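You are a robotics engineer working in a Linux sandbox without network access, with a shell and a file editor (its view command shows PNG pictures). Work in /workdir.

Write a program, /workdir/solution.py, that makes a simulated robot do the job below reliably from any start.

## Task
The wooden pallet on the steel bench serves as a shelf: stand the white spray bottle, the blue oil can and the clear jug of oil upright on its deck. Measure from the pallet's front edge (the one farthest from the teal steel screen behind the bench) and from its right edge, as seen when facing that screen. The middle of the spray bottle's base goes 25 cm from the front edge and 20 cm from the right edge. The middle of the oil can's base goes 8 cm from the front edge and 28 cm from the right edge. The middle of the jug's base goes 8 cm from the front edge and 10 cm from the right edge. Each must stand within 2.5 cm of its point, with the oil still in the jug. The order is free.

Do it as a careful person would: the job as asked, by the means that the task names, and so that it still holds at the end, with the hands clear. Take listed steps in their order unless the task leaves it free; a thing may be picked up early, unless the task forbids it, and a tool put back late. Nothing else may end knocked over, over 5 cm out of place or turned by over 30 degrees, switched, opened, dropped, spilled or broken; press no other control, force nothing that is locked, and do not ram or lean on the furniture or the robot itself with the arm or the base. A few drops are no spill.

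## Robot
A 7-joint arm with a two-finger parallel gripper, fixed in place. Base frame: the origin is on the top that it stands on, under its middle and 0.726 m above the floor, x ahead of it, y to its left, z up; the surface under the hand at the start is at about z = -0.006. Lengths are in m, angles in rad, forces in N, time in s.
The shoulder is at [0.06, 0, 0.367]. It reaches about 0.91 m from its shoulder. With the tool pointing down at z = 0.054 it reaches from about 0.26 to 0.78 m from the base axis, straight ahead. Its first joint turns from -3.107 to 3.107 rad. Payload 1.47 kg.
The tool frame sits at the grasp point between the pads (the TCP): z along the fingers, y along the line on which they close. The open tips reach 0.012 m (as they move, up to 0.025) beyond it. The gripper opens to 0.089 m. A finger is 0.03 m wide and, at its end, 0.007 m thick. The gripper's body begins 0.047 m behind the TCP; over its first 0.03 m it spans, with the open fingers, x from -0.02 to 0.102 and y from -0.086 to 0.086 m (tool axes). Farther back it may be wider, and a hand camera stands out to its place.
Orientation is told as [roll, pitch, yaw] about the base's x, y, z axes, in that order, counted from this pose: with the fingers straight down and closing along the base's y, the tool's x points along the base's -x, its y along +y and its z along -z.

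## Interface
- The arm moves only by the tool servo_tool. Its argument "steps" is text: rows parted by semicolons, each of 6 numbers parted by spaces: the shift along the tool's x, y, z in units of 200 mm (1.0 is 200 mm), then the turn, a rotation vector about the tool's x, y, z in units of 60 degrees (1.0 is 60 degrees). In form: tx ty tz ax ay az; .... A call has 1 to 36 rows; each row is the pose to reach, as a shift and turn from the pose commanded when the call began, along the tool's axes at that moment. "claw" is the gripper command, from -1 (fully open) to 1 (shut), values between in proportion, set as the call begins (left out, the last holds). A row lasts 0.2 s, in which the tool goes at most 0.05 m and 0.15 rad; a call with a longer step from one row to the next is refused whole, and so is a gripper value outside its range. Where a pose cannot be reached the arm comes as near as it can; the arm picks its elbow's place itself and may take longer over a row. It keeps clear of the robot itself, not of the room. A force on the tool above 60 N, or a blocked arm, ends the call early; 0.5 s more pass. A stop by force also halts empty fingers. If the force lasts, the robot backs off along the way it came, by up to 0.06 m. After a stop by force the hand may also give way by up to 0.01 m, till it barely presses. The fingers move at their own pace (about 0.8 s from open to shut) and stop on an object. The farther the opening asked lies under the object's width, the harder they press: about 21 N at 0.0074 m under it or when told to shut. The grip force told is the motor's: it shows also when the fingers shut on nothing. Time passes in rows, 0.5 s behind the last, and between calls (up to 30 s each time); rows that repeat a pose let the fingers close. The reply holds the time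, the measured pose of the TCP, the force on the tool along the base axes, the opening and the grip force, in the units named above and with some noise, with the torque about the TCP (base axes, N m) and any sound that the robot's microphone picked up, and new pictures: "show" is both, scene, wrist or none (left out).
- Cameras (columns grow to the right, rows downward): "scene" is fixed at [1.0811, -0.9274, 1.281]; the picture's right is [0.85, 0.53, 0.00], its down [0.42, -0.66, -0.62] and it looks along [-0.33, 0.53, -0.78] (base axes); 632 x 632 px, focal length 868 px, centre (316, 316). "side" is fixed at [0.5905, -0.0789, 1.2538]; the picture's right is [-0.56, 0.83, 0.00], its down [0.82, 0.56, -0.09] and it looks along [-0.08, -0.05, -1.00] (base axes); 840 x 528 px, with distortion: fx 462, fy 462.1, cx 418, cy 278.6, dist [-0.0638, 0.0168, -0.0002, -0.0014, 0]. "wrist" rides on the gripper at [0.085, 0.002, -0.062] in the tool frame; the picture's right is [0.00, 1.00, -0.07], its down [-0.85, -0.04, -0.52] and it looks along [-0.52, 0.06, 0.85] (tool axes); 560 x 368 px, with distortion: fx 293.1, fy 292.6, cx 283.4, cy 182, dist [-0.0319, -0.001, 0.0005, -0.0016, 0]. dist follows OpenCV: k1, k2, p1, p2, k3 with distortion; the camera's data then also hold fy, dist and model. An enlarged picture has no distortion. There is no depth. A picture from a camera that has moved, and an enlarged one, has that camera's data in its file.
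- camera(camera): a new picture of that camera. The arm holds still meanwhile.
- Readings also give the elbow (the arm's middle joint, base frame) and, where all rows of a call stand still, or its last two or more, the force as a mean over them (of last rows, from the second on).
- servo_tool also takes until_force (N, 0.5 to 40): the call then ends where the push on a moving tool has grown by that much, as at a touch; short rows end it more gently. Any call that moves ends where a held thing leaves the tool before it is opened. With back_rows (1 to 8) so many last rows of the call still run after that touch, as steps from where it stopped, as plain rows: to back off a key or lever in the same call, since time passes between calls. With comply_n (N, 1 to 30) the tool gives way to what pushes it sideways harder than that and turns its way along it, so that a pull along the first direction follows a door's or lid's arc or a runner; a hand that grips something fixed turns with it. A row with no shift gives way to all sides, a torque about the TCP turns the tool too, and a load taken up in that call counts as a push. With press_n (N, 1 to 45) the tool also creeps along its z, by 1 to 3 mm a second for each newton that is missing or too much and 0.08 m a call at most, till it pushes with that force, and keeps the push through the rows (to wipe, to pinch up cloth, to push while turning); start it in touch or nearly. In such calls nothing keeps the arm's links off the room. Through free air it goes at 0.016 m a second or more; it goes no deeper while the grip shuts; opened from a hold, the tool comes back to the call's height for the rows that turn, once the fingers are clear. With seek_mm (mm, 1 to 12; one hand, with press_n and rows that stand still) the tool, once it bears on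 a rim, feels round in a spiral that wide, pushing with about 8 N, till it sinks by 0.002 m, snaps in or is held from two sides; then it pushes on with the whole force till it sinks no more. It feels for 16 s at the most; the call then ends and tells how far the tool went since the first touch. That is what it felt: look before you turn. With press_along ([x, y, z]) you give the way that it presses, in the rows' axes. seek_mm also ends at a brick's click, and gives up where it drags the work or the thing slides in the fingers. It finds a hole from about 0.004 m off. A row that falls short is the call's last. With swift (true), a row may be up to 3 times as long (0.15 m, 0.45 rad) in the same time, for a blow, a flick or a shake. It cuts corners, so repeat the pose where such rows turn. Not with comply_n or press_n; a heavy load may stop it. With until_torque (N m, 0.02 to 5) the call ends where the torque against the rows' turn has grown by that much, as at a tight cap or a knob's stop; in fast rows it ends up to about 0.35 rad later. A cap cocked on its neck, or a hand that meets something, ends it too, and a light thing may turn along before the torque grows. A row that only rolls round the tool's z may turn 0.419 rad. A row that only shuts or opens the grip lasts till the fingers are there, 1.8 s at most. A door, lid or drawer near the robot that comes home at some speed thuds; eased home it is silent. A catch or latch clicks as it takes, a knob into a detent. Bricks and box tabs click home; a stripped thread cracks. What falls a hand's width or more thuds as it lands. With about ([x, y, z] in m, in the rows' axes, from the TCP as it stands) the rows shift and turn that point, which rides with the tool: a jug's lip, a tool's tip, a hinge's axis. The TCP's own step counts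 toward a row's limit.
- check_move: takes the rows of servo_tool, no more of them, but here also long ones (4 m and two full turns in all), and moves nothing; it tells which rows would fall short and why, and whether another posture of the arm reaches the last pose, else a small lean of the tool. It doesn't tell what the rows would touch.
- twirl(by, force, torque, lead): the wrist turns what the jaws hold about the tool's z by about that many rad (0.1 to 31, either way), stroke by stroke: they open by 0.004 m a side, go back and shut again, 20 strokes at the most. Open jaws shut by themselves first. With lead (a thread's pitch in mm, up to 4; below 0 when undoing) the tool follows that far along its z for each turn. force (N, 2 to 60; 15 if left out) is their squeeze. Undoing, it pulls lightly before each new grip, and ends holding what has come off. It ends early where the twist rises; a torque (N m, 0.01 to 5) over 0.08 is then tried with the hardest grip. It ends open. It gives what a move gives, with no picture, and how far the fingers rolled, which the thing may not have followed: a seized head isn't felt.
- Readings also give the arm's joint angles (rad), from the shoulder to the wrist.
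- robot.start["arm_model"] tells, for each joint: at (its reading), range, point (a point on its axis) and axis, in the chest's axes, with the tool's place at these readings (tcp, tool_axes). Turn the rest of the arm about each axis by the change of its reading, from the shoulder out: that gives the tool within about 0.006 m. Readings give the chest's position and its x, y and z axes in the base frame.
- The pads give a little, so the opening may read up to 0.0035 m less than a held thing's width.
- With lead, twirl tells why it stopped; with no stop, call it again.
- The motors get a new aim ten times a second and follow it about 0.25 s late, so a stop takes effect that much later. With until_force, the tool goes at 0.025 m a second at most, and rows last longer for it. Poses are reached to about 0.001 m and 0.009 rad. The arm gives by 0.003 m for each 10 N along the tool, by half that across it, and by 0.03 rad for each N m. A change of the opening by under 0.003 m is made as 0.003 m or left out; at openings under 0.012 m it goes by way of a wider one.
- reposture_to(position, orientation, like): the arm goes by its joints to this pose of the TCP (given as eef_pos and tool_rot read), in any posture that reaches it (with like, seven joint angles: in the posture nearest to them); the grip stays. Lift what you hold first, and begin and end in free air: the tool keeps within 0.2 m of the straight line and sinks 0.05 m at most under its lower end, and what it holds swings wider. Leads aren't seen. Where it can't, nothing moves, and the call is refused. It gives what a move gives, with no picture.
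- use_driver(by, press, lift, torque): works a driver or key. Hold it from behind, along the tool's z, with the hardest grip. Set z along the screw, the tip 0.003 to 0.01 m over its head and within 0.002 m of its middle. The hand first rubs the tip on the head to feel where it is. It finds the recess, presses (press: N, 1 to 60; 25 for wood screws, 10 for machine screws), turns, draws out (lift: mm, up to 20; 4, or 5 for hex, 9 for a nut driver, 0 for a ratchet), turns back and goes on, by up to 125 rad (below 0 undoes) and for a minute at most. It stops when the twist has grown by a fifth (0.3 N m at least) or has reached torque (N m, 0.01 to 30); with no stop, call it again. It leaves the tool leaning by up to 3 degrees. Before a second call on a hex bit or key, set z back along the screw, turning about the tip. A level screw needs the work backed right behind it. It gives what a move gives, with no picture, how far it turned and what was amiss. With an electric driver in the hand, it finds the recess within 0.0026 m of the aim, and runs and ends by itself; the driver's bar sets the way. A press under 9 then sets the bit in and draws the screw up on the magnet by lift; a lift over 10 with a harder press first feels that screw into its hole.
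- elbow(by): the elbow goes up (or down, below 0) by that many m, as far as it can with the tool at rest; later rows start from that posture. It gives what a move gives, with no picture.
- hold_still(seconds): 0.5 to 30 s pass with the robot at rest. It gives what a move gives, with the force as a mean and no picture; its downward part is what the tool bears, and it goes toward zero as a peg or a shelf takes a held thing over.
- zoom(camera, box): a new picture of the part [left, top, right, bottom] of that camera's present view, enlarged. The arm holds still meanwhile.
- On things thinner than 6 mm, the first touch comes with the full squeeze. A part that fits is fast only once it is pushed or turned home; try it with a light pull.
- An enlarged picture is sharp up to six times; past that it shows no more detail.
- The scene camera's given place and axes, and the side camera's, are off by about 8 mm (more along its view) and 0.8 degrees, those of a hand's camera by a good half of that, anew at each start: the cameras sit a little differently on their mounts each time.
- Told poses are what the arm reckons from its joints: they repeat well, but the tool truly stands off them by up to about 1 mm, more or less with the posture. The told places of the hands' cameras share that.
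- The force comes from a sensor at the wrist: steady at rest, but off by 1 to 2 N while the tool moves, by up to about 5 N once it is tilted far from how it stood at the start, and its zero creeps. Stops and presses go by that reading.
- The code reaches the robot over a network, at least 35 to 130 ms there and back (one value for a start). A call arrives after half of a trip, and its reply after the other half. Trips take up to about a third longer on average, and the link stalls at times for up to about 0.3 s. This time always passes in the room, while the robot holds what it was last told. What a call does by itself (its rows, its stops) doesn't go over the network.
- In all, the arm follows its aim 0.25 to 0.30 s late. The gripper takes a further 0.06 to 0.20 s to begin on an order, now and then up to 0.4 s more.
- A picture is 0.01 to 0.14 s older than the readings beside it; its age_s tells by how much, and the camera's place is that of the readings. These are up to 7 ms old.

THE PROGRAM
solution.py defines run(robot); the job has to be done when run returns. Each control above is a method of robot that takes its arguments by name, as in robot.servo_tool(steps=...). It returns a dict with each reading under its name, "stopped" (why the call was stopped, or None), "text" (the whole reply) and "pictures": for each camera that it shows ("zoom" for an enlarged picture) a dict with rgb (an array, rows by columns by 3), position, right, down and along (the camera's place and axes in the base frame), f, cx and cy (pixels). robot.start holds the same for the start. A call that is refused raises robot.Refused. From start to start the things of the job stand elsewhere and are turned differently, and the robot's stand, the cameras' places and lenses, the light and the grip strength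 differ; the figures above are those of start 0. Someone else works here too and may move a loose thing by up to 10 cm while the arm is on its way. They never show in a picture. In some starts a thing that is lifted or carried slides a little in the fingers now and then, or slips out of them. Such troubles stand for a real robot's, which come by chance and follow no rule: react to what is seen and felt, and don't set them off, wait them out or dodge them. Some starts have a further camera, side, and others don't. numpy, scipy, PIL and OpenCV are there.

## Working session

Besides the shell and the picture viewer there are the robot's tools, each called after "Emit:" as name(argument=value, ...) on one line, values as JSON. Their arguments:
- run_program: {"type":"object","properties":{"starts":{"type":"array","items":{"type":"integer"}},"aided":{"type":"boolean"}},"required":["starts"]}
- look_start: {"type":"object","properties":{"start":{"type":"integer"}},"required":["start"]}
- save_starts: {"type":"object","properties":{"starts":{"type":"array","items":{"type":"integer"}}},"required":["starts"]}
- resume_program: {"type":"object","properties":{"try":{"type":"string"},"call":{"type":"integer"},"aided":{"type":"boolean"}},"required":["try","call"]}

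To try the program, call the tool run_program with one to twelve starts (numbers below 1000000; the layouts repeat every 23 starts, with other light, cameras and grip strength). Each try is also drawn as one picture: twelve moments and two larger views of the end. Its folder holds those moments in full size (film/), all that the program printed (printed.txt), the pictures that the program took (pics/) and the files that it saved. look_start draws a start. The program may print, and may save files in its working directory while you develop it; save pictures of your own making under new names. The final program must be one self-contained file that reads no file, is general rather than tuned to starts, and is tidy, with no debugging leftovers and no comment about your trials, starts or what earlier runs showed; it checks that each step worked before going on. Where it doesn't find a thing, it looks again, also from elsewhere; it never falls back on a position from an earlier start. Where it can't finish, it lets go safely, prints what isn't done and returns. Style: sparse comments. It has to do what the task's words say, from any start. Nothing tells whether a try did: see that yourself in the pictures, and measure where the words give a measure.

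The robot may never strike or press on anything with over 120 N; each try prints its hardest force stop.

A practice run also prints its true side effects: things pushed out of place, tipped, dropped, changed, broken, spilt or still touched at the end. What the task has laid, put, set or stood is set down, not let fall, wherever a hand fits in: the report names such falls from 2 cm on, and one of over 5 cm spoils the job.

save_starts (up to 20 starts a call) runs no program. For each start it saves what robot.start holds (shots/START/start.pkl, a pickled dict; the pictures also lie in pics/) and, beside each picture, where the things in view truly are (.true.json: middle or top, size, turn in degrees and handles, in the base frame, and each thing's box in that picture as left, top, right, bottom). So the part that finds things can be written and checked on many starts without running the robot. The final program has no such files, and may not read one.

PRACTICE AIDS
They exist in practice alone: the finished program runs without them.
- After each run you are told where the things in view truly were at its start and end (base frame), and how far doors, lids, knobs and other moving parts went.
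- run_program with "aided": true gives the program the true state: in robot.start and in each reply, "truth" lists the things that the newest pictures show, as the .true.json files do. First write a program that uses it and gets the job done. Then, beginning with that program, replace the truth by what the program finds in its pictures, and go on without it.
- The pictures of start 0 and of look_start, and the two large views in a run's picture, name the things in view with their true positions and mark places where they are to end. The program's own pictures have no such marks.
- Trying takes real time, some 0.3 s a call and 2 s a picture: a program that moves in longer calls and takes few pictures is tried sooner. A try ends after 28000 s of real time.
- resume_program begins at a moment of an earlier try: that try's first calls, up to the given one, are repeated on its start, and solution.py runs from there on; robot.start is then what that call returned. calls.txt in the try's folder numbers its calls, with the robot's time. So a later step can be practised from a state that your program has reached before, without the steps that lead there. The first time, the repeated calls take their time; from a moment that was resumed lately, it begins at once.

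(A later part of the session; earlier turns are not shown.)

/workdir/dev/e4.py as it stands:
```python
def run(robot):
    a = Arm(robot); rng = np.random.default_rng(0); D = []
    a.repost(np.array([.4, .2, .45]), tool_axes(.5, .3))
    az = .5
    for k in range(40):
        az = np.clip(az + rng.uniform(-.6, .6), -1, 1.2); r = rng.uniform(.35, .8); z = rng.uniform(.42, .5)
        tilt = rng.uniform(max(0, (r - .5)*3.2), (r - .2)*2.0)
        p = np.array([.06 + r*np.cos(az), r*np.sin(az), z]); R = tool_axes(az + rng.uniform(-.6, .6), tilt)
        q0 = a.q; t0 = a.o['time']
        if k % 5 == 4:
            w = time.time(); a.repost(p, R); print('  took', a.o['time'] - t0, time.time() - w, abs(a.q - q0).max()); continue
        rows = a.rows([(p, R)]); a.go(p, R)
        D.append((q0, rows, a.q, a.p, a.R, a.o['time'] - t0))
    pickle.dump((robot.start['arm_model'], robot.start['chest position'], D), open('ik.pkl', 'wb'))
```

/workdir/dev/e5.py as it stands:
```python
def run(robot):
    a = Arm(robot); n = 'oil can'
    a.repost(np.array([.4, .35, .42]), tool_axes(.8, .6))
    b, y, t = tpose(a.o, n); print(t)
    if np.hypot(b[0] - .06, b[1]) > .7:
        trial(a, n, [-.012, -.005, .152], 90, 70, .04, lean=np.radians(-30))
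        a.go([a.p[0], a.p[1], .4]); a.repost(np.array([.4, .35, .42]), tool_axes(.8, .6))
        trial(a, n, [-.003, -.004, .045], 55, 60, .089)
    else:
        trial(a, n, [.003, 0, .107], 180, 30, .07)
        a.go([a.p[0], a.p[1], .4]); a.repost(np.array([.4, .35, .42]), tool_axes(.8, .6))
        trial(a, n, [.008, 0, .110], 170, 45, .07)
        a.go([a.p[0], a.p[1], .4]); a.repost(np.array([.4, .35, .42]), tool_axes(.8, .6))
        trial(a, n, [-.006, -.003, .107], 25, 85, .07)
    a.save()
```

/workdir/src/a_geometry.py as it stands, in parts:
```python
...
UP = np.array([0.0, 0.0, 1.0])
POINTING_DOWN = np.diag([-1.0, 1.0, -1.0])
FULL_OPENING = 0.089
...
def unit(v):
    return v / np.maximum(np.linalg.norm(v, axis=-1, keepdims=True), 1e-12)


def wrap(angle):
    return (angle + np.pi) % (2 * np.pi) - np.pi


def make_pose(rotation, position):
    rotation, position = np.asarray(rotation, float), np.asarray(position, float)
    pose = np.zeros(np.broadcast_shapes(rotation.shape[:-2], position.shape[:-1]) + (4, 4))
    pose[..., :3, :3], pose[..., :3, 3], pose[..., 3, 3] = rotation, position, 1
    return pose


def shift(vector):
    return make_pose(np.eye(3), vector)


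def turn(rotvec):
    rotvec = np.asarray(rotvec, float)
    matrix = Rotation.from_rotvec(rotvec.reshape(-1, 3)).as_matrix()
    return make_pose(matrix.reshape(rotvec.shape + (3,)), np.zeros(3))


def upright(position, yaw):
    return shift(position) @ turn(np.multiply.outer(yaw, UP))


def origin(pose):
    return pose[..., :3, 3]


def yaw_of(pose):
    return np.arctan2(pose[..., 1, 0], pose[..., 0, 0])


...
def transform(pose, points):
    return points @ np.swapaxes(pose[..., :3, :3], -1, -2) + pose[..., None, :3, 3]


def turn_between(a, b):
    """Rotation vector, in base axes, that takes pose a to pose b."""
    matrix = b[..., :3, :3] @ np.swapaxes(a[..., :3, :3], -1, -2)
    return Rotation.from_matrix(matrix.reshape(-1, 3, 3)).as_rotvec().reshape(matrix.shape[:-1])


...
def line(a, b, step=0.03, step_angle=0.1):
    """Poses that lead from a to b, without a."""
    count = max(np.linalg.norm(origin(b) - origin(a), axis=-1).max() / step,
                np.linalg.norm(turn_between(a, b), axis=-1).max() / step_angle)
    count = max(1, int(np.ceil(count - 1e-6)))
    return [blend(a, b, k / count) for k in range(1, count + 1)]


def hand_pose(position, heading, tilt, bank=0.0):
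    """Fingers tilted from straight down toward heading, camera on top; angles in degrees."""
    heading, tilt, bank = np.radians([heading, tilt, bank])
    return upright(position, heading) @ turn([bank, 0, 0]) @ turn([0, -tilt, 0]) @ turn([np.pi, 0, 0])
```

```bash
cd /workdir; cat > src/b_things.py <<'E'


# ---------------------------------------------------------------- the three things
# A thing's frame sits in the middle of its base, with x toward its handle or the back of its head.

def rings(*levels, count=32):
    """Corners of a convex body given as level ellipses (z, radius) or (z, along x, along y)."""
    angle = np.arange(count) * 2 * np.pi / count
    return np.vstack([np.c_[radii[0] * np.cos(angle), radii[-1] * np.sin(angle), np.full(count, z)]
                      for z, *radii in levels])


def slab(outline, half_width):
    """Corners of a convex (x, z) outline drawn out along y."""
    return np.array([(x, y, z) for x, z in outline for y in (-half_width, half_width)])


def bent_rod(colour, *stations):
    """Convex pieces of a rod through stations (x, z, half thickness, half width)."""
    stations = np.array(stations)
    middles = np.c_[stations[:, 0], np.zeros(len(stations)), stations[:, 1]]
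    normals = np.cross(unit(np.gradient(middles, axis=0)), [0, 1, 0])
    angle = np.arange(12) * np.pi / 6
    sections = [middle + np.outer(np.cos(angle), thick * normal) + np.outer(np.sin(angle), [0, wide, 0])
                for middle, normal, (thick, wide) in zip(middles, normals, stations[:, 2:])]
    return [(colour, np.vstack(pair)) for pair in zip(sections, sections[1:])]


def skin_of(parts, spacing):
    weights = np.array([(i, j, 20 - i - j) for i in range(21) for j in range(21 - i)]) / 20
    points = np.vstack([(weights @ corners[ConvexHull(corners).simplices]).reshape(-1, 3)
                        for _, corners in parts])
    return points[np.unique(np.round(points / spacing), axis=0, return_index=True)[1]]


@dataclass
class Grasp:
    pose: np.ndarray
    back_off: np.ndarray
    opening: float
    widths: tuple
    cost: float


class Thing:
    name = ""
    goal = (0.0, 0.0)  # from the pallet's front edge, from its right edge
    parts = ()

    def __init__(self):
        self.pose = None
        self.scale = np.ones(3)
        self.fine_skin = skin_of(self.parts, 0.007)
        self.coarse_skin = skin_of(self.parts, 0.028)

    def point(self, local):
        return transform(self.pose, np.array([local]) * self.scale)[0]

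    def spot(self, pallet):
        return transform(pallet, np.array([[-self.goal[1], self.goal[0], 0.0]]))[0]


class SprayBottle(Thing):
    name = "spray bottle"
    goal = (0.25, 0.20)
    focus = (0.0, 0.0, 0.21)
    parts = [
        ("label", rings((0.001, 0.047, 0.025), (0.008, 0.052, 0.029), (0.10, 0.052, 0.029))),
        ("white", rings((0.10, 0.052, 0.029), (0.12, 0.050, 0.028), (0.135, 0.045, 0.026), (0.187, 0.0135))),
        ("white", rings((0.187, 0.0135), (0.205, 0.0135))),
        ("green", rings((0.205, 0.016), (0.222, 0.016))),
        ("green", rings((0.222, 0.011), (0.237, 0.011))),
        ("white", slab([(-0.044, 0.244), (-0.044, 0.269), (0.025, 0.269), (0.038, 0.233), (-0.015, 0.237)], 0.012)),
        ("green", slab([(-0.058, 0.251), (-0.058, 0.266), (-0.044, 0.266), (-0.044, 0.251)], 0.008)),
        ("green", slab([(-0.041, 0.243), (-0.034, 0.243), (-0.039, 0.2), (-0.046, 0.215)], 0.005)),
    ]

    def grasps(self):
        return [Grasp(hand_pose([0.006 * np.sin(np.radians(tilt)) * np.sign(heading - 90), 0, 0.252], heading, tilt),
                      0.055 * UP, 0.08, (0.018, 0.037), abs(tilt - 35) / 100)
                for heading, tilts in ((180, range(-30, 81, 10)), (0, range(-30, 41, 10))) for tilt in tilts]


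class OilCan(Thing):
    name = "oil can"
    goal = (0.08, 0.28)
    focus = (-0.015, 0.0, 0.10)
    parts = [
        ("blue", rings((0.0, 0.036), (0.004, 0.039), (0.062, 0.039), (0.091, 0.018))),
        ("brass", rings((0.091, 0.0195), (0.103, 0.0195), (0.111, 0.008))),
        ("brass", rings((0.111, 0.008), (0.126, 0.008), count=16)),
        *bent_rod("brass", (0.0, 0.126, 0.004, 0.004), (-0.007, 0.142, 0.004, 0.004), (-0.017, 0.156, 0.004, 0.004),
                  (-0.036, 0.171, 0.004, 0.004), (-0.066, 0.181, 0.0035, 0.0035), (-0.119, 0.181, 0.002, 0.002)),
        *bent_rod("steel", (0.008, 0.124, 0.001, 0.006), (0.03, 0.128, 0.001, 0.006), (0.058, 0.115, 0.001, 0.006)),
        *bent_rod("blue", (0.02, 0.102, 0.0015, 0.008), (0.052, 0.097, 0.0015, 0.008), (0.062, 0.085, 0.0015, 0.008),
                  (0.062, 0.026, 0.0015, 0.008), (0.039, 0.014, 0.0015, 0.008)),
    ]

    def grasps(self):
        grasps = []
        for heading, tilt in product((165, 180, 195), (20, 30, 40, 50)):
            pose = hand_pose(np.array([0, 0, 0.101]) * self.scale, heading, tilt) @ shift([0, 0, -0.012])
            grasps.append(Grasp(pose, -0.06 * pose[:3, 2], 0.078, (0.03, 0.062),
                                abs(heading - 180) / 50 + abs(tilt - 35) / 100))
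        for side, swing in product((1, -1), (40, 55, 70, 85, 100)):
            pose = hand_pose(np.array([-0.012, 0, 0.15]) * self.scale, 90 * side, swing, -33 * side)
            grasps.append(Grasp(pose, -0.055 * pose[:3, 2], 0.042, (0.005, 0.02), 1 + abs(swing - 70) / 100))
        return grasps


class Jug(Thing):
    name = "jug"
    goal = (0.08, 0.10)
    focus = (0.0, 0.0, 0.11)
    height = 0.145
    parts = [
        ("clear", rings((0.0, 0.051), (height, 0.06))),
        ("clear", slab([(-0.05, height), (-0.077, height), (-0.055, 0.10)], 0.012)),
        *bent_rod("clear", (0.058, 0.123, 0.006, 0.011), (0.08, 0.124, 0.006, 0.011), (0.09, 0.108, 0.006, 0.011),
                  (0.088, 0.035, 0.006, 0.011)),
    ]

    def grasps(self):
        """Pinches of the wall, clear of the handle and the lip, with the pads along its taper."""
        grasps = []
        for around, side, way, tilt in product((45, 65, 85, 105, 120), (1, -1), (1, -1), (-25, -12, 0, 12, 25)):
            depth = 0.032 - abs(tilt) * 0.0005
            pose = turn(np.radians(around * side) * UP) @ hand_pose(
                [0.0585 - 0.062 * depth, 0, self.height - depth], 90 * way, tilt, 4.5 * way)
            grasps.append(Grasp(pose, (depth + 0.04) * UP, 0.044, (0.0015, 0.013),
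                                abs(tilt - 3) / 40 + abs(around - 80) / 150))
        return grasps
E
cat > src/c_plan.py <<'E'


# ---------------------------------------------------------------- the arm's reach and bulk

# Rods (link, from, to, radius) about the shoulder, with all joints at zero.
ARM_RODS = [
    (0, (0, 0, -0.22), (0, 0, 0), 0.056),
    (1, (0, 0.075, 0), (0, 0.07, 0.1), 0.052),
    (1, (0, 0.01, 0.12), (0, 0, 0.2), 0.05),
    (2, (0.03, 0.03, 0.25), (0.052, 0.03, 0.293), 0.055),
    (3, (0.052, -0.03, 0.293), (0.052, -0.085, 0.293), 0.046),
    (3, (0.03, -0.085, 0.33), (-0.025, -0.075, 0.41), 0.038),
    (3, (-0.025, -0.01, 0.41), (-0.025, 0, 0.49), 0.045),
    (4, (-0.025, -0.035, 0.53), (-0.025, -0.082, 0.59), 0.033),
    (4, (-0.025, -0.075, 0.635), (-0.025, -0.04, 0.635), 0.042),
    (5, (-0.025, 0, 0.635), (-0.101, 0, 0.63), 0.045),
    (5, (-0.101, 0, 0.665), (-0.101, 0, 0.70), 0.043),
]
# Balls (x, y, z, radius) in the tool frame.
HAND_BALLS = [(0, 0, -0.15, 0.05), (0, 0.02, -0.11, 0.038), (0, -0.02, -0.11, 0.038), (0, -0.045, -0.17, 0.014),
              (-0.04, 0, -0.09, 0.024), (-0.04, 0, -0.11, 0.024), (0.092, 0, -0.076, 0.024), (0.058, 0, -0.107, 0.014)]
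STRETCHED_ELBOW = 0.60
LEAST_GAP = 0.008


def jaw_balls(opening):
    half = opening / 2
    return np.array([(x, side * y, z, radius) for side in (1, -1) for x, y, z, radius in (
        (0.007, half + 0.005, 0.012, 0.011), (-0.007, half + 0.005, 0.012, 0.011), (0, half + 0.004, -0.008, 0.016),
        (0, half + 0.01, -0.032, 0.016), (0, 0.036 + 0.72 * half, -0.058, 0.02), (0, 0.027, -0.072, 0.03))])


class Chain:
    """Kinematics for many postures at once."""

    def __init__(self, start):
        model = start["arm_model"]
        chest = make_pose(np.array(start["chest axes"]).T, start["chest position"])
        self.low, self.high = (np.array(model["range"]) + [0.06, -0.06]).T
        self.points = transform(chest, np.array(model["point"]))
        self.axes = unit(np.array(model["axis"]) @ chest[:3, :3].T)
        self.tool = chest @ make_pose(np.array(model["tool_axes"]).T, model["tcp"])
        links = self.links(-np.array([model["at"]]))
        (self.points,), (self.axes,) = self.joints(links)
        self.tool = links[0, 6] @ self.tool
        self.shoulder = self.points[0]

        balls = [(link, *(self.shoulder + middle), radius) for link, a, b, radius in ARM_RODS
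                 for middle in np.linspace(a, b, 2 + int(np.linalg.norm(np.subtract(b, a)) / 0.05))]
        balls += [(6, *transform(self.tool, np.array([ball[:3]]))[0], ball[3]) for ball in HAND_BALLS]
        balls = np.array(balls)
        self.ball_link, self.ball_middle, self.ball_radius = balls[:, 0].astype(int), balls[:, 1:4], balls[:, 4]
        self.may_meet = np.nonzero(np.subtract.outer(self.ball_link, self.ball_link) >= 3)

    def links(self, angles):
        links = shift(self.points) @ turn(angles[:, :, None] * self.axes) @ shift(-self.points)
        for k in range(1, 7):
            links[:, k] = links[:, k - 1] @ links[:, k]
        return links

    def joints(self, links):
        turns = links[..., :3, :3]
        return (np.einsum("nkij,kj->nki", turns, self.points) + origin(links),
                np.einsum("nkij,kj->nki", turns, self.axes))

    def tool_pose(self, angles):
        return self.links(angles)[:, 6] @ self.tool

    def solve(self, poses, angles, rounds=8):
        """Least joint motion from angles to the poses, as the arm itself does it; also who got there."""
        angles, busy = angles.copy(), np.arange(len(angles))
        for _ in range(rounds):
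            if not len(busy):
                break
            links = self.links(angles[busy])
            tool = links[:, 6] @ self.tool
            error = np.c_[origin(poses[busy]) - origin(tool), 0.3 * turn_between(tool, poses[busy])]
            off = np.linalg.norm(error, axis=1) > 4e-4
            busy, (points, axes) = busy[off], self.joints(links[off])
            rates = np.concatenate([np.cross(axes, origin(tool[off])[:, None] - points), 0.3 * axes], axis=2)
            damped = np.swapaxes(rates, 1, 2) @ rates + 1e-4 * np.eye(6)
            step = (rates @ np.linalg.solve(damped, error[off, :, None]))[..., 0]
            step /= np.maximum(1, np.abs(step).max(axis=1, keepdims=True) / 0.3)
            angles[busy] = np.clip(angles[busy] + step, self.low, self.high)
        reached = angles[:, 3] > STRETCHED_ELBOW
        reached[busy] = False
        return angles, reached

    def bearing(self, position):
        return np.arctan2(position[..., 1] - self.shoulder[1], position[..., 0] - self.shoulder[0])

    def postures(self, poses):
        """Several postures for each pose, with the index of the pose that each reaches."""
        seeds = np.array([(-0.6 * swing, 0.3, swing, 1.8, roll, bend, -roll)
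                          for swing in (0, 0.9, -0.9) for roll, bend in ((0, 0.6), (1.6, 0.8), (-1.6, 0.8))])
        index = np.repeat(np.arange(len(poses)), len(seeds))
        angles = np.tile(seeds, (len(poses), 1))
        angles[:, 0] += self.bearing(origin(poses))[index]
        angles, reached = self.solve(poses[index], angles, rounds=40)
        return index[reached], angles[reached]

    def balls(self, angles):
        links = self.links(angles)[:, self.ball_link]
        return np.einsum("nkij,kj->nki", links[..., :3, :3], self.ball_middle) + origin(links)

    def own_gap(self, balls):
        a, b = self.may_meet
        return (np.linalg.norm(balls[:, a] - balls[:, b], axis=2) - self.ball_radius[a] - self.ball_radius[b]).min(1)

    def strain(self, angles):
        """A cost for twisted, stretched or nearly limited postures."""
        spare = np.minimum(angles - self.low, self.high - angles).min(axis=1)
        return (0.1 * np.abs(angles[:, [2, 4, 6]]) @ [1.5, 1, 1] + 2 * np.maximum(0, 0.4 - spare)
                + 2 * np.maximum(0, 0.95 - angles[:, 3]))


def box_gap(points, boxes):
    """Distance from points to the nearest of the boxes (x0, x1, y0, y1, z0, z1)."""
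    x, y, z = np.moveaxis(points, -1, 0)
    return np.sqrt(np.min([(x - x.clip(x0, x1)) ** 2 + (y - y.clip(y0, y1)) ** 2 + (z - z.clip(z0, z1)) ** 2
                           for x0, x1, y0, y1, z0, z1 in boxes], axis=0))


def crowding(gap, ample=0.045, least=LEAST_GAP):
    return np.where(gap < least, np.inf, 2 * (np.maximum(0, ample - gap) / (ample - least)) ** 2)


class Room:
    """What the arm keeps off. The pallet's frame: deck's front right corner, x to the right, y to the back."""

    STAND = [(-0.13, 0.142, -0.12, 0.222, 0.0, 0.10), (-0.11, -0.05, 0.14, 0.20, 0.0, 2.0)]
    DECK = (-0.9, 0.0, 0.0, 1.2, -1.0, 0.0)
    BENCH = (-3.0, 3.0, -3.0, 3.0, -1.0, -PALLET_HEIGHT)
    # Space that is left to the cartons beside and behind the free part of the deck.
    STORES = [(-1.2, -0.385, 0.0, 0.7, 0.0, 0.18), (-1.2, -0.385, -0.09, 0.0, 0.125, 0.17),
              (-0.9, 0.0, 0.37, 0.7, 0.0, 0.15), (-1.5, 1.0, 0.7, 2.0, -1.0, 0.3),
              (0.0, 0.32, 0.02, 0.7, -1.0, -0.005), (0.32, 1.0, 0.0, 0.7, -1.0, 0.06)]

    def __init__(self, chain, pallet=None, things=(), task=None):
        self.chain = chain
        self.into_pallet = None if pallet is None else np.linalg.inv(pallet)
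        skins = {thing: transform(thing.pose, thing.fine_skin * thing.scale)
                 for thing in things if thing.pose is not None}
        self.task = cKDTree(skins.pop(task)) if task in skins else None
        self.others = cKDTree(np.vstack(list(skins.values()))) if skins else None

    def gap(self, points, resting=False):
        """Free distance around points; resting leaves out the tops that things stand on."""
        gap = box_gap(points, self.STAND)
        if self.into_pallet is None:
            gap = np.minimum(gap, points[..., 2] - (TRAVEL_HEIGHT - 0.08))
        else:
            boxes = self.STORES if resting else [*self.STORES, self.DECK, self.BENCH]
            gap = np.minimum(gap, box_gap(transform(self.into_pallet, points), boxes))
        if self.others:
            gap = np.minimum(gap, self.others.query(points, distance_upper_bound=0.11)[0])
        return gap

    def arm_gap(self, angles, opening, holding=False):
        """Least free distance around arm and hand. Only the jaws may come near the thing of the task."""
        chain, jaws = self.chain, jaw_balls(opening)
        balls = chain.balls(angles)
        moving = chain.ball_link > 0
        gap = self.gap(balls[:, moving])
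        if self.task and not holding:
            gap = np.minimum(gap, self.task.query(balls[:, moving], distance_upper_bound=0.11)[0] + 0.004)
        jaw_gap = self.gap(transform(chain.tool_pose(angles), jaws[:, :3])) - jaws[:, 3]
        return np.min([(gap - chain.ball_radius[moving]).min(1), jaw_gap.min(1), 2 * chain.own_gap(balls)], axis=0)

    def follow(self, angles, path, opening, holding=False):
        """Postures at the end of a path and the least gap on the way, -1 where it can't be followed."""
        angles, gap = angles.copy(), np.ones(len(angles))
        for poses in path:
            live = np.flatnonzero(gap > -1)
            if not len(live):
                break
            poses = np.broadcast_to(poses, (len(angles), 4, 4))
            after, reached = self.chain.solve(poses[live], angles[live])
            reached &= np.abs(after - angles[live]).max(axis=1) < 0.5
            gap[live] = np.where(reached, np.minimum(gap[live], self.arm_gap(after, opening, holding)), -1)
            angles[live] = after
        return angles, gap


# ---------------------------------------------------------------- planning

def raised(poses, least=0.0):
    rise = np.maximum(least, TRAVEL_HEIGHT - poses[..., 2, 3])
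    return shift(np.multiply.outer(rise, UP)) @ poses


def way_out(tool, back_off):
    """Poses from a grasp up to the height at which the hand travels."""
    clear = shift(back_off) @ tool
    return line(tool, clear) + line(clear, raised(clear), step=0.04)


@dataclass
class Carry:
    cost: float
    choice: int
    lift: np.ndarray
    across: list
    down: np.ndarray


def plan_carry(room, thing, angles, grasps, target, costs):
    """The best way to take the thing, held by one of these grasps in its posture, upright to the target."""
    chain, opening = room.chain, max(grasp.opening for grasp in grasps)
    start, skin = origin(thing.pose), thing.coarse_skin * thing.scale
    held = np.array([grasp.pose for grasp in grasps])
    back_offs = np.array([grasp.back_off for grasp in grasps])

    def moved(position, spin):
        return upright(position, spin) @ shift(-start) @ thing.pose

    choice, extra = (a.ravel() for a in np.meshgrid(np.arange(len(grasps)), np.radians(np.arange(-180, 181, 15))))
    sweep = wrap(chain.bearing(target) - chain.bearing(start))
    spin = sweep + extra
    ends = moved(target, spin)
    index, final = chain.postures(ends @ held[choice])
    end_cost = np.full(len(choice), np.inf)
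    if len(index):
        np.minimum.at(end_cost, index, chain.strain(final) + crowding(room.arm_gap(final, opening, True)))
    base_cost = costs[choice] + 0.1 * np.abs(extra) + crowding(room.gap(transform(ends, skin), True).min(1))

    routes = np.array(list(product((0.035, 0.06, 0.105, 0.18), (0, 0.07, -0.07, 0.15, -0.15))))
    route_cost = 8 * (routes[:, 0] - routes[0, 0]) + 2 * np.abs(routes[:, 1])
    bound = (base_cost + end_cost)[:, None] + route_cost
    ranked = np.argsort(bound, axis=None)[:min(1500, np.isfinite(bound).sum())]
    sideways = unit(np.cross(UP, target - start))
    best = None
    for batch in np.split(ranked, range(100, len(ranked), 100)):
        if not len(batch) or best and best.cost < bound.flat[batch[0]] + 0.5:
            break
        end, route = np.unravel_index(batch, bound.shape)
        level = max(start[2], target[2]) + routes[route, 0]
        count = int(max(4, np.linalg.norm(target - start) / 0.03, np.abs(spin[end]).max() / 0.15))
        stations = []
        for share in np.linspace(0, 1, count + 1):
            position = start + (target - start) * share + np.outer(routes[route, 1], sideways) * np.sin(np.pi * share)
            stations.append(moved(np.c_[position[:, :2], level], spin[end] * share))
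        lift, *across = [station @ held[choice[end]] for station in stations]
        down = ends[end] @ held[choice[end]]
        path = line(thing.pose @ held[choice[end]], lift, step=0.05) + across + line(across[-1], down, step=0.05)
        final, gap = room.follow(angles[choice[end]], path, opening, True)
        back_off = np.einsum("nij,nj->ni", ends[end, :3, :3], back_offs[choice[end]])
        gap = np.minimum(gap, room.follow(final, line(down, shift(back_off) @ down), opening, True)[1])
        cost = base_cost[end] + route_cost[route] + chain.strain(final) + crowding(gap)
        live = np.flatnonzero(np.isfinite(cost))
        if not len(live):
            continue
        swept = transform(np.array(stations)[:, live], skin)
        column_gap = np.linalg.norm(swept[..., :2] - chain.shoulder[:2], axis=-1) - 0.07
        cost[live] += crowding(np.minimum(room.gap(swept, True), column_gap)[1:].min(axis=(0, 2)), least=0.015)
        k = np.argmin(cost)
        if cost[k] < (best.cost if best else np.inf):
            best = Carry(cost[k], choice[end[k]], lift[k], [poses[k] for poses in across], down[k])
    return best


@dataclass
class Pick:
    cost: float
    grasp: Grasp
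    posture: np.ndarray  # at the height of travel, over the grasp


def plan_pick(room, thing, target, grasps):
    """The best of these grasps with which the thing can also be stood on the target."""
    chain = room.chain
    tools = thing.pose @ np.array([grasp.pose for grasp in grasps])
    back_offs = np.array([grasp.back_off for grasp in grasps]) @ thing.pose[:3, :3].T
    openings = np.array([grasp.opening for grasp in grasps])
    index, angles = chain.postures(tools)
    costs = np.array([grasp.cost for grasp in grasps])[index] + chain.strain(angles)
    above = angles.copy()
    for opening in set(openings[index]):
        group = np.flatnonzero(openings[index] == opening)
        tool = tools[index[group]]
        above[group], gap = room.follow(angles[group], [tool] + way_out(tool, back_offs[index[group]]), opening)
        costs[group] += crowding(gap) + 0.3 * chain.strain(above[group])
    ranked = np.argsort(costs)[:np.isfinite(costs).sum()]
    ranked = [k for n, k in enumerate(ranked) if np.sum(index[ranked[:n]] == index[k]) < 2][:60]
    if not ranked:
        return None
    carry = plan_carry(room, thing, angles[ranked], [grasps[k] for k in index[ranked]], target, costs[ranked])
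    if carry is None:
        return None
    k = ranked[carry.choice]
    return Pick(carry.cost, grasps[index[k]], above[k])
E
cat > dev/tplan.py <<'E'
import pickle,json,time,sys
exec(''.join(open(f'/workdir/src/{f}.py').read() for f in ['a_geometry','b_things','c_plan']))
np.set_printoptions(precision=2,suppress=True,linewidth=170)
exec(open('/workdir/dev/truth.py').read())
for i in ([int(a) for a in sys.argv[1:]] or range(23)):
    s=pickle.load(open(f'shots/{i}/start.pkl','rb')); ch=Chain(s)
    tr=json.load(open(f'shots/{i}/pics/000_scene.true.json'))['things']
    things=[SprayBottle(),OilCan(),Jug()]; pal=true_pallet(tr)
    for t in things: t.pose,t.scale=true_pose(tr,t.name)
    for t in things:
        t0=time.time(); room=Room(ch,pal,things,t); p=plan_pick(room,t,t.spot(pal),t.grasps())
        if p:
            z=p.grasp.pose[:3,2]
            print(i,t.name,'cost %.2f'%p.cost,origin(p.grasp.pose),'az %.0f tilt %.0f'%(np.degrees(np.arctan2(z[1],z[0])),np.degrees(np.arccos(-z[2]))),p.posture,'%.1fs'%(time.time()-t0))
        else: print(i,t.name,'NONE','%.1fs'%(time.time()-t0))
        t.pose=upright(t.spot(pal),ch.bearing(t.spot(pal))+np.pi)
E
cat > dev/truth.py <<'E'
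def true_pallet(tr):
    p = {x['name']: x for x in tr}['front of the pallet']
    return upright(p['top'], np.radians(p['yaw'])) @ shift([0.22, -0.18, 0])
def true_pose(tr, name):
    t = {x['name']: x for x in tr}['oil jug' if name == 'jug' else name]; sc = np.ones(3)
    if name == 'oil can': sc = np.array(t['size']) / [.1847, .078, .185]
    off = {'oil can': .027 * sc[0], 'jug': -.009, 'spray bottle': .003}[name]
    return upright([*t['centre'][:2], t['foot_top_z'][0]], np.radians(t['yaw'])) @ shift([off, 0, 0]), sc
E
export OMP_NUM_THREADS=1; python3 dev/tplan.py
```

```text
0 spray bottle cost 0.29 [0.   0.   0.25] az 180 tilt 30 [-0.34 -0.22  0.14  2.25  0.28  0.61 -0.46] 2.4s
0 oil can cost 1.70 [-0.01  0.    0.14] az 79 tilt 73 [ 0.8   0.85 -0.96  1.69  0.13 -0.3  -0.01] 0.6s
0 jug cost 0.95 [ 0.   -0.06  0.12] az 25 tilt 13 [ 0.53 -0.61 -0.04  2.35 -0.    1.63  0.45] 2.9s
1 spray bottle cost 0.37 [0.   0.   0.25] az 180 tilt 30 [ 1.24 -0.33 -0.03  2.35 -0.32  0.65  0.59] 2.4s
1 oil can NONE 0.1s
1 jug cost 0.60 [ 0.   -0.06  0.12] az 25 tilt 13 [ 0.69 -0.46  0.03  2.25 -0.09  1.56 -0.09] 2.8s
2 spray bottle cost 2.03 [-0.    0.    0.25] az -0 tilt 40 [ 1.94  0.59 -1.77  1.89  0.15  1.96  2.43] 2.0s
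2 oil can cost 1.23 [-0.01  0.    0.15] az 79 tilt 73 [ 1.13  0.22 -0.61  2.39 -0.04 -0.71 -0.45] 0.7s
2 jug cost 0.29 [0.   0.06 0.11] az -95 tilt 5 [ 0.41 -0.22  0.26  2.06  0.14  1.29  0.02] 3.3s
3 spray bottle cost 0.19 [0.   0.   0.25] az 180 tilt 30 [ 0.76 -0.37  0.03  2.4   0.08  0.59 -0.12] 2.4s
3 oil can cost 1.80 [ 0.01 -0.    0.11] az 165 tilt 30 [ 0.39  0.84  0.5   0.79  0.15  1.47 -1.37] 1.1s
3 jug cost 0.39 [ 0.   -0.06  0.11] az 95 tilt 5 [ 1.31 -0.44  0.07  2.25 -0.04  1.37  0.48] 3.1s
4 spray bottle cost 0.56 [0.   0.   0.25] az 180 tilt 50 [-1.19  0.3   1.65  2.25  0.08  0.09 -0.48] 2.1s
4 oil can cost 1.92 [-0.01  0.    0.16] az 57 tilt 50 [ 0.83 -0.05 -0.04  2.16 -1.1   0.55  0.69] 1.6s
4 jug cost 1.61 [-0.01 -0.05  0.12] az 5 tilt 13 [ 0.66 -0.81  0.    2.46 -0.04  1.71  0.16] 3.4s
5 spray bottle cost 1.13 [0.   0.   0.25] az 180 tilt 30 [ 0.61 -0.93  0.    2.71 -0.37  0.95  0.79] 2.3s
5 oil can cost 1.41 [-0.01  0.    0.15] az 79 tilt 73 [ 1.28  0.45 -1.26  2.41  0.11 -0.64 -0.22] 1.1s
5 jug cost 1.30 [ 0.   -0.06  0.13] az 15 tilt 25 [ 0.36 -0.59 -0.03  2.34  0.01  1.83  0.23] 2.8s
6 spray bottle cost 0.85 [0.01 0.   0.25] az 180 tilt 60 [ 0.69 -0.32 -0.16  2.63  1.27 -0.53 -0.97] 3.1s
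6 oil can cost 2.26 [-0.01  0.    0.15] az 69 tilt 61 [ 0.22 -0.06  0.04  2.21 -1.52  0.58  1.21] 2.5s
6 jug cost 0.75 [ 0.   -0.06  0.12] az 25 tilt 13 [-0.   -0.48  0.02  2.26 -0.08  1.57 -0.05] 4.4s
7 spray bottle cost 1.70 [0.01 0.   0.25] az 180 tilt 60 [ 1.07 -1.09 -0.88  2.97 -1.01  0.16  0.2 ] 3.1s
7 oil can cost 1.96 [-0.01  0.    0.14] az 69 tilt 61 [ 1.1   0.08  0.08  2.05 -1.45  0.69  1.19] 1.7s
7 jug cost 0.63 [0.   0.06 0.11] az -95 tilt 5 [ 0.76 -0.51 -0.01  2.3   0.06  1.4  -0.66] 3.8s
8 spray bottle cost 0.60 [0.   0.   0.25] az 180 tilt 30 [ 0.46 -0.69  0.05  2.62  0.21  0.71 -0.33] 2.3s
8 oil can cost 1.63 [ 0.01 -0.    0.12] az 180 tilt 30 [-0.01  0.55  0.5   1.21  0.25  1.58 -1.84] 1.4s
8 jug cost 0.29 [0.   0.06 0.11] az -95 tilt 5 [ 0.6  -0.33  0.1   2.17  0.11  1.31 -0.02] 3.0s
9 spray bottle cost 0.30 [0.   0.   0.25] az 180 tilt 50 [ 0.48 -0.37  0.36  2.6   0.51  0.03 -0.35] 2.9s
9 oil can cost 1.88 [-0.01  0.    0.14] az 57 tilt 50 [ 0.66  0.25  0.19  1.81 -1.07  0.54  0.57] 0.7s
9 jug cost 0.75 [ 0.   -0.06  0.12] az 25 tilt 13 [ 0.55 -0.55  0.05  2.31 -0.11  1.55 -0.3 ] 3.4s
10 spray bottle cost 0.46 [0.   0.   0.25] az 180 tilt 40 [ 0.91 -0.14  0.13  2.27 -0.42  0.36  0.59] 2.5s
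10 oil can cost 1.87 [-0.01  0.    0.16] az 57 tilt 50 [ 0.93  0.28 -0.1   1.77 -0.97  0.57  0.58] 0.5s
10 jug cost 0.37 [ 0.   -0.06  0.11] az 95 tilt 5 [ 0.97 -0.49  0.    2.29 -0.08  1.35  0.17] 3.4s
11 spray bottle cost 1.30 [-0.    0.    0.25] az -0 tilt 40 [ 0.15  0.26 -0.72  1.62 -0.21  1.9   2.53] 2.4s
11 oil can cost 1.21 [ 0.01 -0.    0.11] az 180 tilt 40 [-0.9   0.13  0.41  1.79  0.58  1.56 -2.09] 1.5s
11 jug cost 1.10 [ 0.   -0.06  0.13] az 15 tilt 25 [ 0.43 -0.45 -0.07  2.24  0.07  1.78  0.41] 2.8s
12 spray bottle cost 0.16 [0.   0.   0.25] az 180 tilt 40 [ 0.58  0.01  0.12  2.14  0.08  0.3  -0.11] 1.6s
12 oil can cost 1.74 [ 0.01 -0.    0.11] az 165 tilt 40 [ 0.31  0.89  0.59  0.8   0.24  1.43 -1.43] 0.9s
12 jug cost 0.26 [ 0.   -0.06  0.11] az 95 tilt 5 [ 0.75 -0.24  0.01  2.08 -0.08  1.28 -0.14] 2.6s
13 spray bottle cost 0.36 [0.   0.   0.25] az 180 tilt 30 [-1.07 -0.01  0.11  2.04  0.16  0.6  -0.28] 1.6s
13 oil can cost 2.02 [-0.01  0.    0.15] az 69 tilt 61 [ 0.1   0.72 -1.09  1.79  0.02  0.04  0.04] 0.7s
13 jug cost 0.25 [ 0.   -0.06  0.11] az 95 tilt 5 [-0.84 -0.34  0.01  2.17 -0.08  1.29 -0.16] 2.7s
14 spray bottle cost 0.15 [0.   0.   0.25] az 180 tilt 30 [ 0.62 -0.13  0.03  2.17  0.05  0.57 -0.08] 2.0s
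14 oil can cost 1.86 [-0.01  0.    0.16] az 57 tilt 50 [ 1.05  0.49  0.01  1.44 -0.95  0.85  0.66] 0.7s
14 jug cost 0.27 [0.   0.06 0.11] az -95 tilt 5 [ 0.87 -0.1  -0.01  1.95  0.08  1.28  0.17] 2.8s
15 spray bottle cost 0.68 [0.01 0.   0.25] az 180 tilt 70 [-0.25 -0.1   0.75  2.64 -0.68 -0.76  0.44] 2.2s
15 oil can cost 1.92 [-0.01  0.    0.15] az 57 tilt 50 [ 0.94  0.59  0.01  1.32 -0.9   0.74  0.5 ] 0.6s
15 jug cost 0.79 [ 0.   -0.06  0.12] az 25 tilt 13 [ 0.49 -0.57  0.05  2.33 -0.11  1.56 -0.29] 3.1s
16 spray bottle cost 0.68 [0.   0.   0.25] az 180 tilt 30 [ 0.36 -0.67 -0.08  2.59  0.25  0.75 -0.58] 2.7s
16 oil can cost 1.90 [-0.01  0.    0.15] az 57 tilt 50 [ 1.02  0.52  0.    1.4  -0.93  0.78  0.58] 0.7s
16 jug cost 0.53 [0.   0.06 0.11] az -95 tilt 5 [ 0.42 -0.53  0.02  2.32  0.09  1.37 -0.26] 3.0s
17 spray bottle cost 1.08 [0.   0.   0.25] az 180 tilt 40 [-0.47 -0.56 -0.66  2.29  0.12  1.86 -2.41] 1.2s
17 oil can NONE 2.7s
17 jug cost 0.50 [ 0.   -0.06  0.11] az 95 tilt 5 [-1.84 -0.25  0.04  2.09  0.09  1.32 -0.23] 3.3s
18 spray bottle cost 0.91 [0.   0.   0.25] az 180 tilt 40 [ 0.68 -0.79 -0.04  2.78 -0.11  0.45  0.11] 2.3s
18 oil can cost 1.19 [ 0.01 -0.    0.11] az 180 tilt 40 [ 0.05  0.7   0.58  1.07  0.33  1.56 -1.72] 1.7s
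18 jug cost 0.59 [ 0.   -0.06  0.12] az 25 tilt 13 [ 0.45 -0.48  0.03  2.26 -0.1   1.55 -0.17] 3.0s
19 spray bottle cost 0.19 [0.   0.   0.25] az 180 tilt 30 [-0.85  0.06  0.05  1.97  0.06  0.59 -0.12] 1.9s
19 oil can cost 1.63 [-0.01  0.    0.14] az 79 tilt 73 [-0.26  0.72 -0.76  1.75  0.01 -0.41 -0.12] 0.6s
19 jug cost 0.25 [ 0.   -0.06  0.11] az 95 tilt 5 [-1.07 -0.27  0.03  2.11 -0.07  1.27 -0.31] 3.0s
20 spray bottle cost 0.50 [0.   0.   0.25] az 180 tilt 50 [-0.7   0.36  1.18  2.06 -0.08  0.12 -0.35] 1.8s
20 oil can cost 1.76 [-0.01  0.    0.14] az 57 tilt 50 [ 0.95  0.55 -0.01  1.38 -0.9   0.73  0.52] 0.6s
20 jug cost 0.69 [ 0.   -0.06  0.12] az 25 tilt 13 [ 0.57 -0.51  0.03  2.28 -0.09  1.56 -0.13] 3.5s
21 spray bottle cost 0.32 [0.   0.   0.25] az 180 tilt 40 [-0.72  0.18  0.38  1.92  0.33  0.41 -0.56] 1.7s
21 oil can cost 1.42 [-0.01  0.    0.15] az 79 tilt 73 [ 0.52  0.69 -0.72  1.77 -0.02 -0.44 -0.14] 0.6s
21 jug cost 1.28 [ 0.   -0.06  0.13] az 15 tilt 25 [ 0.36 -0.57 -0.06  2.33  0.04  1.82  0.36] 3.3s
22 spray bottle cost 0.75 [0.   0.   0.25] az 180 tilt 30 [ 1.38 -0.66 -0.04  2.58 -0.42  0.82  0.82] 2.6s
22 oil can cost 1.91 [-0.01  0.    0.15] az 57 tilt 50 [ 0.83  0.27  0.21  1.77 -1.08  0.63  0.63] 0.5s
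22 jug cost 0.35 [ 0.   -0.06  0.11] az 95 tilt 5 [ 0.75 -0.5   0.    2.3  -0.08  1.33 -0.03] 3.0s
```

```bash
cd /workdir; sed -i 's/product((0.035, 0.06, 0.105, 0.18), (0, 0.07, -0.07, 0.15, -0.15))/product((0.035, 0.06, 0.105, 0.2), (0, 0.07, -0.07, 0.16, -0.16))/' src/c_plan.py; OMP_NUM_THREADS=1 python3 dev/tplan.py 17
cat > src/f_arm.py <<'E'


# ---------------------------------------------------------------- moving the arm

class Setback(Exception):
    """A step didn't go as planned."""


class Arm:
    def __init__(self, robot):
        self.robot = robot
        self.chain = Chain(robot.start)
        self.note(robot.start)

    def note(self, reply, aim=None):
        rotation = Rotation.from_euler("xyz", reply["tool_rot"]).as_matrix() @ POINTING_DOWN
        self.tool = make_pose(rotation, reply["eef_pos"])
        self.angles = np.array(reply["joint angles"])
        self.opening = reply["gripper_width"]
        self.force = np.array(reply.get("mean force", reply["contact_force"]))
        self.stopped = reply["stopped"]
        self.arrived = (aim is not None and not self.stopped
                        and np.linalg.norm(origin(aim) - origin(self.tool)) < 0.008
                        and np.linalg.norm(turn_between(aim, self.tool)) < 0.05)
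        self.aim = aim if self.arrived else self.tool

    def move(self, path, **options):
        """Go through the poses, one to a row; tells whether the last was reached."""
        for first in range(0, len(path), 36):
            rows = np.linalg.inv(self.aim) @ np.array(path[first:first + 36])
            rows = np.c_[origin(rows) / 0.2, turn_between(np.eye(4), rows) / (np.pi / 3)]
            steps = "; ".join(" ".join(f"{value:.5f}" for value in row) for row in rows)
            self.note(self.robot.servo_tool(steps=steps, **options), path[first + len(rows) - 1])
            if not self.arrived:
                break
        return self.arrived

    def set_opening(self, opening):
        self.move([self.aim] * 3, claw=float(np.clip(1 - 2 * opening / FULL_OPENING, -1, 1)))

    def weigh(self):
        self.note(self.robot.hold_still(seconds=0.5), self.aim)
        return -self.force[2]

    def travel(self, room, posture):
        """Go to a posture by the joints, by way of a tall one where the straight way isn't clear."""
        def tall(angles):
            bearing = self.chain.bearing(origin(self.chain.tool_pose(angles[None])[0]))
            return np.array([bearing, -0.1, 0, 1.6, 0, 1.0, 0])

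        def least_gap(way):
            between = np.vstack([np.linspace(a, b, 16)[1:-1] for a, b in zip(way, way[1:])])
            return room.arm_gap(between, self.opening).min()

        here = self.angles
        enough = min(0.03, room.arm_gap(np.array([here, posture]), self.opening).min() - 0.004)
        ways = [[here, *via, posture] for via in ([], [tall(here)], [tall(posture)], [tall(here), tall(posture)])]
        way = max(ways, key=lambda way: min(least_gap(way), enough))
        if least_gap(way) < min(LEAST_GAP, enough):
            raise Setback("there is no clear way for the arm")
        for a, b in zip(way, way[1:]):
            legs = 1 + int(np.max(np.abs(b - a) / [0.9, 0.9, 1.2, 1.0, 1.6, 1.2, 3.2]))
            for angles in np.linspace(a, b, legs + 1)[1:]:
                pose = self.chain.tool_pose(angles[None])[0]
                orientation = Rotation.from_matrix(pose[:3, :3] @ POINTING_DOWN).as_euler("xyz")
                self.note(self.robot.reposture_to(position=origin(pose).tolist(), orientation=orientation.tolist(),
                                                  like=angles.tolist()), pose)
                if not self.arrived:
                    raise Setback(f"the arm didn't get to its posture ({self.stopped})")
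E
cat > dev/aided1.py <<'E'

import pickle, time
np.set_printoptions(precision=3, suppress=True, linewidth=170)
LOG = []
class Spy:
    def __init__(s, r): s.r = r; s.start = r.start; s.Refused = r.Refused; s.truth = r.start['truth']; s.last = r.start
    def __getattr__(s, n):
        def f(**k):
            o = getattr(s.r, n)(**k); s.truth = o['truth']
            if 'eef_pos' in o: s.last = o
            if o['stopped']: print('   stopped:', o['stopped'][:90])
            x = [k for k in o if k not in s.start and k not in ('taken', 'mean force') and not k.startswith('joints allow')]
            if x: print('   extra', {k: o[k] for k in x})
            return o
        return f
def run(robot):
    robot = Spy(robot)
    try: main(robot)
    finally: pickle.dump(LOG, open('log.pkl', 'wb'))
def main(robot):
    arm = Arm(robot); ch = arm.chain
    w = robot.start['pictures']['wrist']; C = np.linalg.inv(arm.tool) @ make_pose(np.array([w['right'], w['down'], w['along']]).T, w['position'])
    keep = lambda: [t for t in robot.truth if t['name'] in ('oil can', 'oil jug', 'spray bottle', 'front of the pallet')]
    def snap(tag, cam='wrist', box=None):
        o = robot.camera(camera=cam) if box is None else robot.zoom(camera=cam, box=box)
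        LOG.append(dict(tag=tag, cam=cam, pic=list(o['pictures'].values())[0], tool=arm.tool, q=arm.angles, w=arm.opening, truth=keep()))
    for c, p in robot.start['pictures'].items(): LOG.append(dict(tag='start', cam=c, pic=p, tool=arm.tool, q=arm.angles, w=arm.opening, truth=keep()))
    things = [SprayBottle(), Jug(), OilCan()]; pal = true_pallet(robot.truth)
    def sync(tag):
        for t in things:
            p, t.scale = true_pose(robot.truth, t.name)
            if t.pose is not None and np.abs(p - t.pose).max() > .02:
                print('  MOVED', tag, 't', robot.last['time'], t.name, origin(p) - origin(t.pose), np.degrees(wrap(yaw_of(p) - yaw_of(t.pose))), 'hand', origin(arm.tool) - origin(t.pose))
            t.pose = p
    sync('start')
    for b in np.array([1.4, .7, 0, -.7, -1.4]) * (1 if arm.tool[1, 3] > 0 else -1):
        arm.travel(Room(ch), np.array([b, -.1, 0, 1.65, 0, .9, 0])); snap('survey'); sync('survey')
    print(arm.tool[:3, 3], (arm.tool @ C)[:3, 2:].T)
    snap('survey', 'scene'); snap('survey', 'side')
    def look(point, side, tag, size, roll=0):
        b = ch.bearing(point); cand = []
        for d, back in product((.25, .3, .35, .42), (-10, 5, 20, 35, 50)):
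            T = upright(point, b) @ turn([np.radians(side), 0, 0]) @ turn([0, -np.radians(back), 0]) @ turn([0, 0, np.radians(roll - 90)]) @ shift([0, 0, d]) @ turn([np.pi, 0, 0]) @ np.linalg.inv(C)
            if T[2, 3] > .33: cand.append((T, 5 * d + abs(back - 15) / 60, d))
        room = Room(ch, pal, things); i, q = ch.postures(np.array([c[0] for c in cand]))
        cost = np.array([c[1] for c in cand])[i] + ch.strain(q) + crowding(room.arm_gap(q, .089)); k = np.argmin(cost)
        arm.travel(room, q[k]); r = min(180, size * w['f'] / cand[i[k]][2])
        snap(tag, 'wrist', [int(280 - r * 1.52), int(184 - r), int(280 + r * 1.52), int(184 + r)]); sync('look')
    for side, roll in ((20, 50), (0, 0), (-20, -50)): look(transform(pal, np.array([[-.1, .1, 0]]))[0], side, 'pallet', .2, roll)
    def rep(t, tag):
        p, _ = true_pose(robot.truth, t.name); x = [x for x in robot.truth if x['name'].endswith(t.name)][0]; o = robot.last
        print('  %-6s t%.1f' % (tag, o['time']), 'base', origin(p), 'hand', origin(np.linalg.inv(p) @ arm.tool), 'tilt', x['tilt'], 'w', o['gripper_width'], 'g', o['gripper_force'], 'F', o['contact_force'])
    for t in things:
        for side in (22, -22): look(t.point(t.focus), side, t.name, .13)
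        pick = plan_pick(Room(ch, pal, things, t), t, t.spot(pal), t.grasps())
        if not pick: print('NO PLAN', t.name); continue
        g = pick.grasp; print(t.name, pick.cost, origin(g.pose), g.pose[:3, 2])
        arm.travel(Room(ch, pal, things), pick.posture); snap('above ' + t.name); sync('above')
        arm.set_opening(g.opening)
        for k in range(2):
            pre = t.pose @ shift(g.back_off) @ g.pose
            arm.move(line(arm.aim, pre)); sync('pre')
        snap('pre ' + t.name)
        arm.move(line(arm.aim, t.pose @ g.pose, .01), until_force=7); sync('at'); snap('at ' + t.name)
        rep(t, 'at'); arm.set_opening(0); rep(t, 'shut')
        carry = plan_carry(Room(ch, pal, things, t), t, arm.angles[None], [g], t.spot(pal), np.zeros(1))
        path = line(arm.aim, carry.lift, .02) + carry.across
        for k in range(0, len(path), 5): arm.move(path[k:k + 5]); rep(t, 'carry')
        snap('held ' + t.name)
        arm.move(line(arm.aim, shift(-.008 * UP) @ carry.down, .005), until_force=9); rep(t, 'down')
        arm.set_opening(g.opening); t.pose = true_pose(robot.truth, t.name)[0]
        out = shift((arm.tool @ np.linalg.inv(g.pose))[:3, :3] @ g.back_off) @ arm.tool
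        arm.move(line(arm.aim, out, .015)); rep(t, 'free')
        b = ch.bearing(origin(out)); out2 = raised(shift(-.06 * np.array([np.cos(b), np.sin(b), 0])) @ out, .03) if np.linalg.norm(out[:2, 3]) > .7 else raised(out)
        arm.move(line(arm.aim, out2)); arm.set_opening(.089); sync('free'); print('  ERR', origin(t.pose) - t.spot(pal))
    for t in things:
        for side in (22, -22): look(t.point(t.focus), side, 'placed ' + t.name, .13)
    snap('end', 'scene'); snap('end', 'side')
E
cat src/a_geometry.py src/b_things.py src/c_plan.py src/f_arm.py dev/truth.py dev/aided1.py > solution.py
```

```text
17 spray bottle cost 1.08 [0.   0.   0.25] az 180 tilt 40 [-0.47 -0.56 -0.66  2.29  0.12  1.86 -2.41] 1.2s
17 oil can cost 4.54 [-0.01  0.    0.14] az -57 tilt 50 [ 1.18  0.49  0.78  1.41 -0.49  2.24 -2.54] 1.5s
17 jug cost 0.50 [ 0.   -0.06  0.11] az 95 tilt 5 [-1.84 -0.25  0.04  2.09  0.09  1.32 -0.23] 3.1s
```

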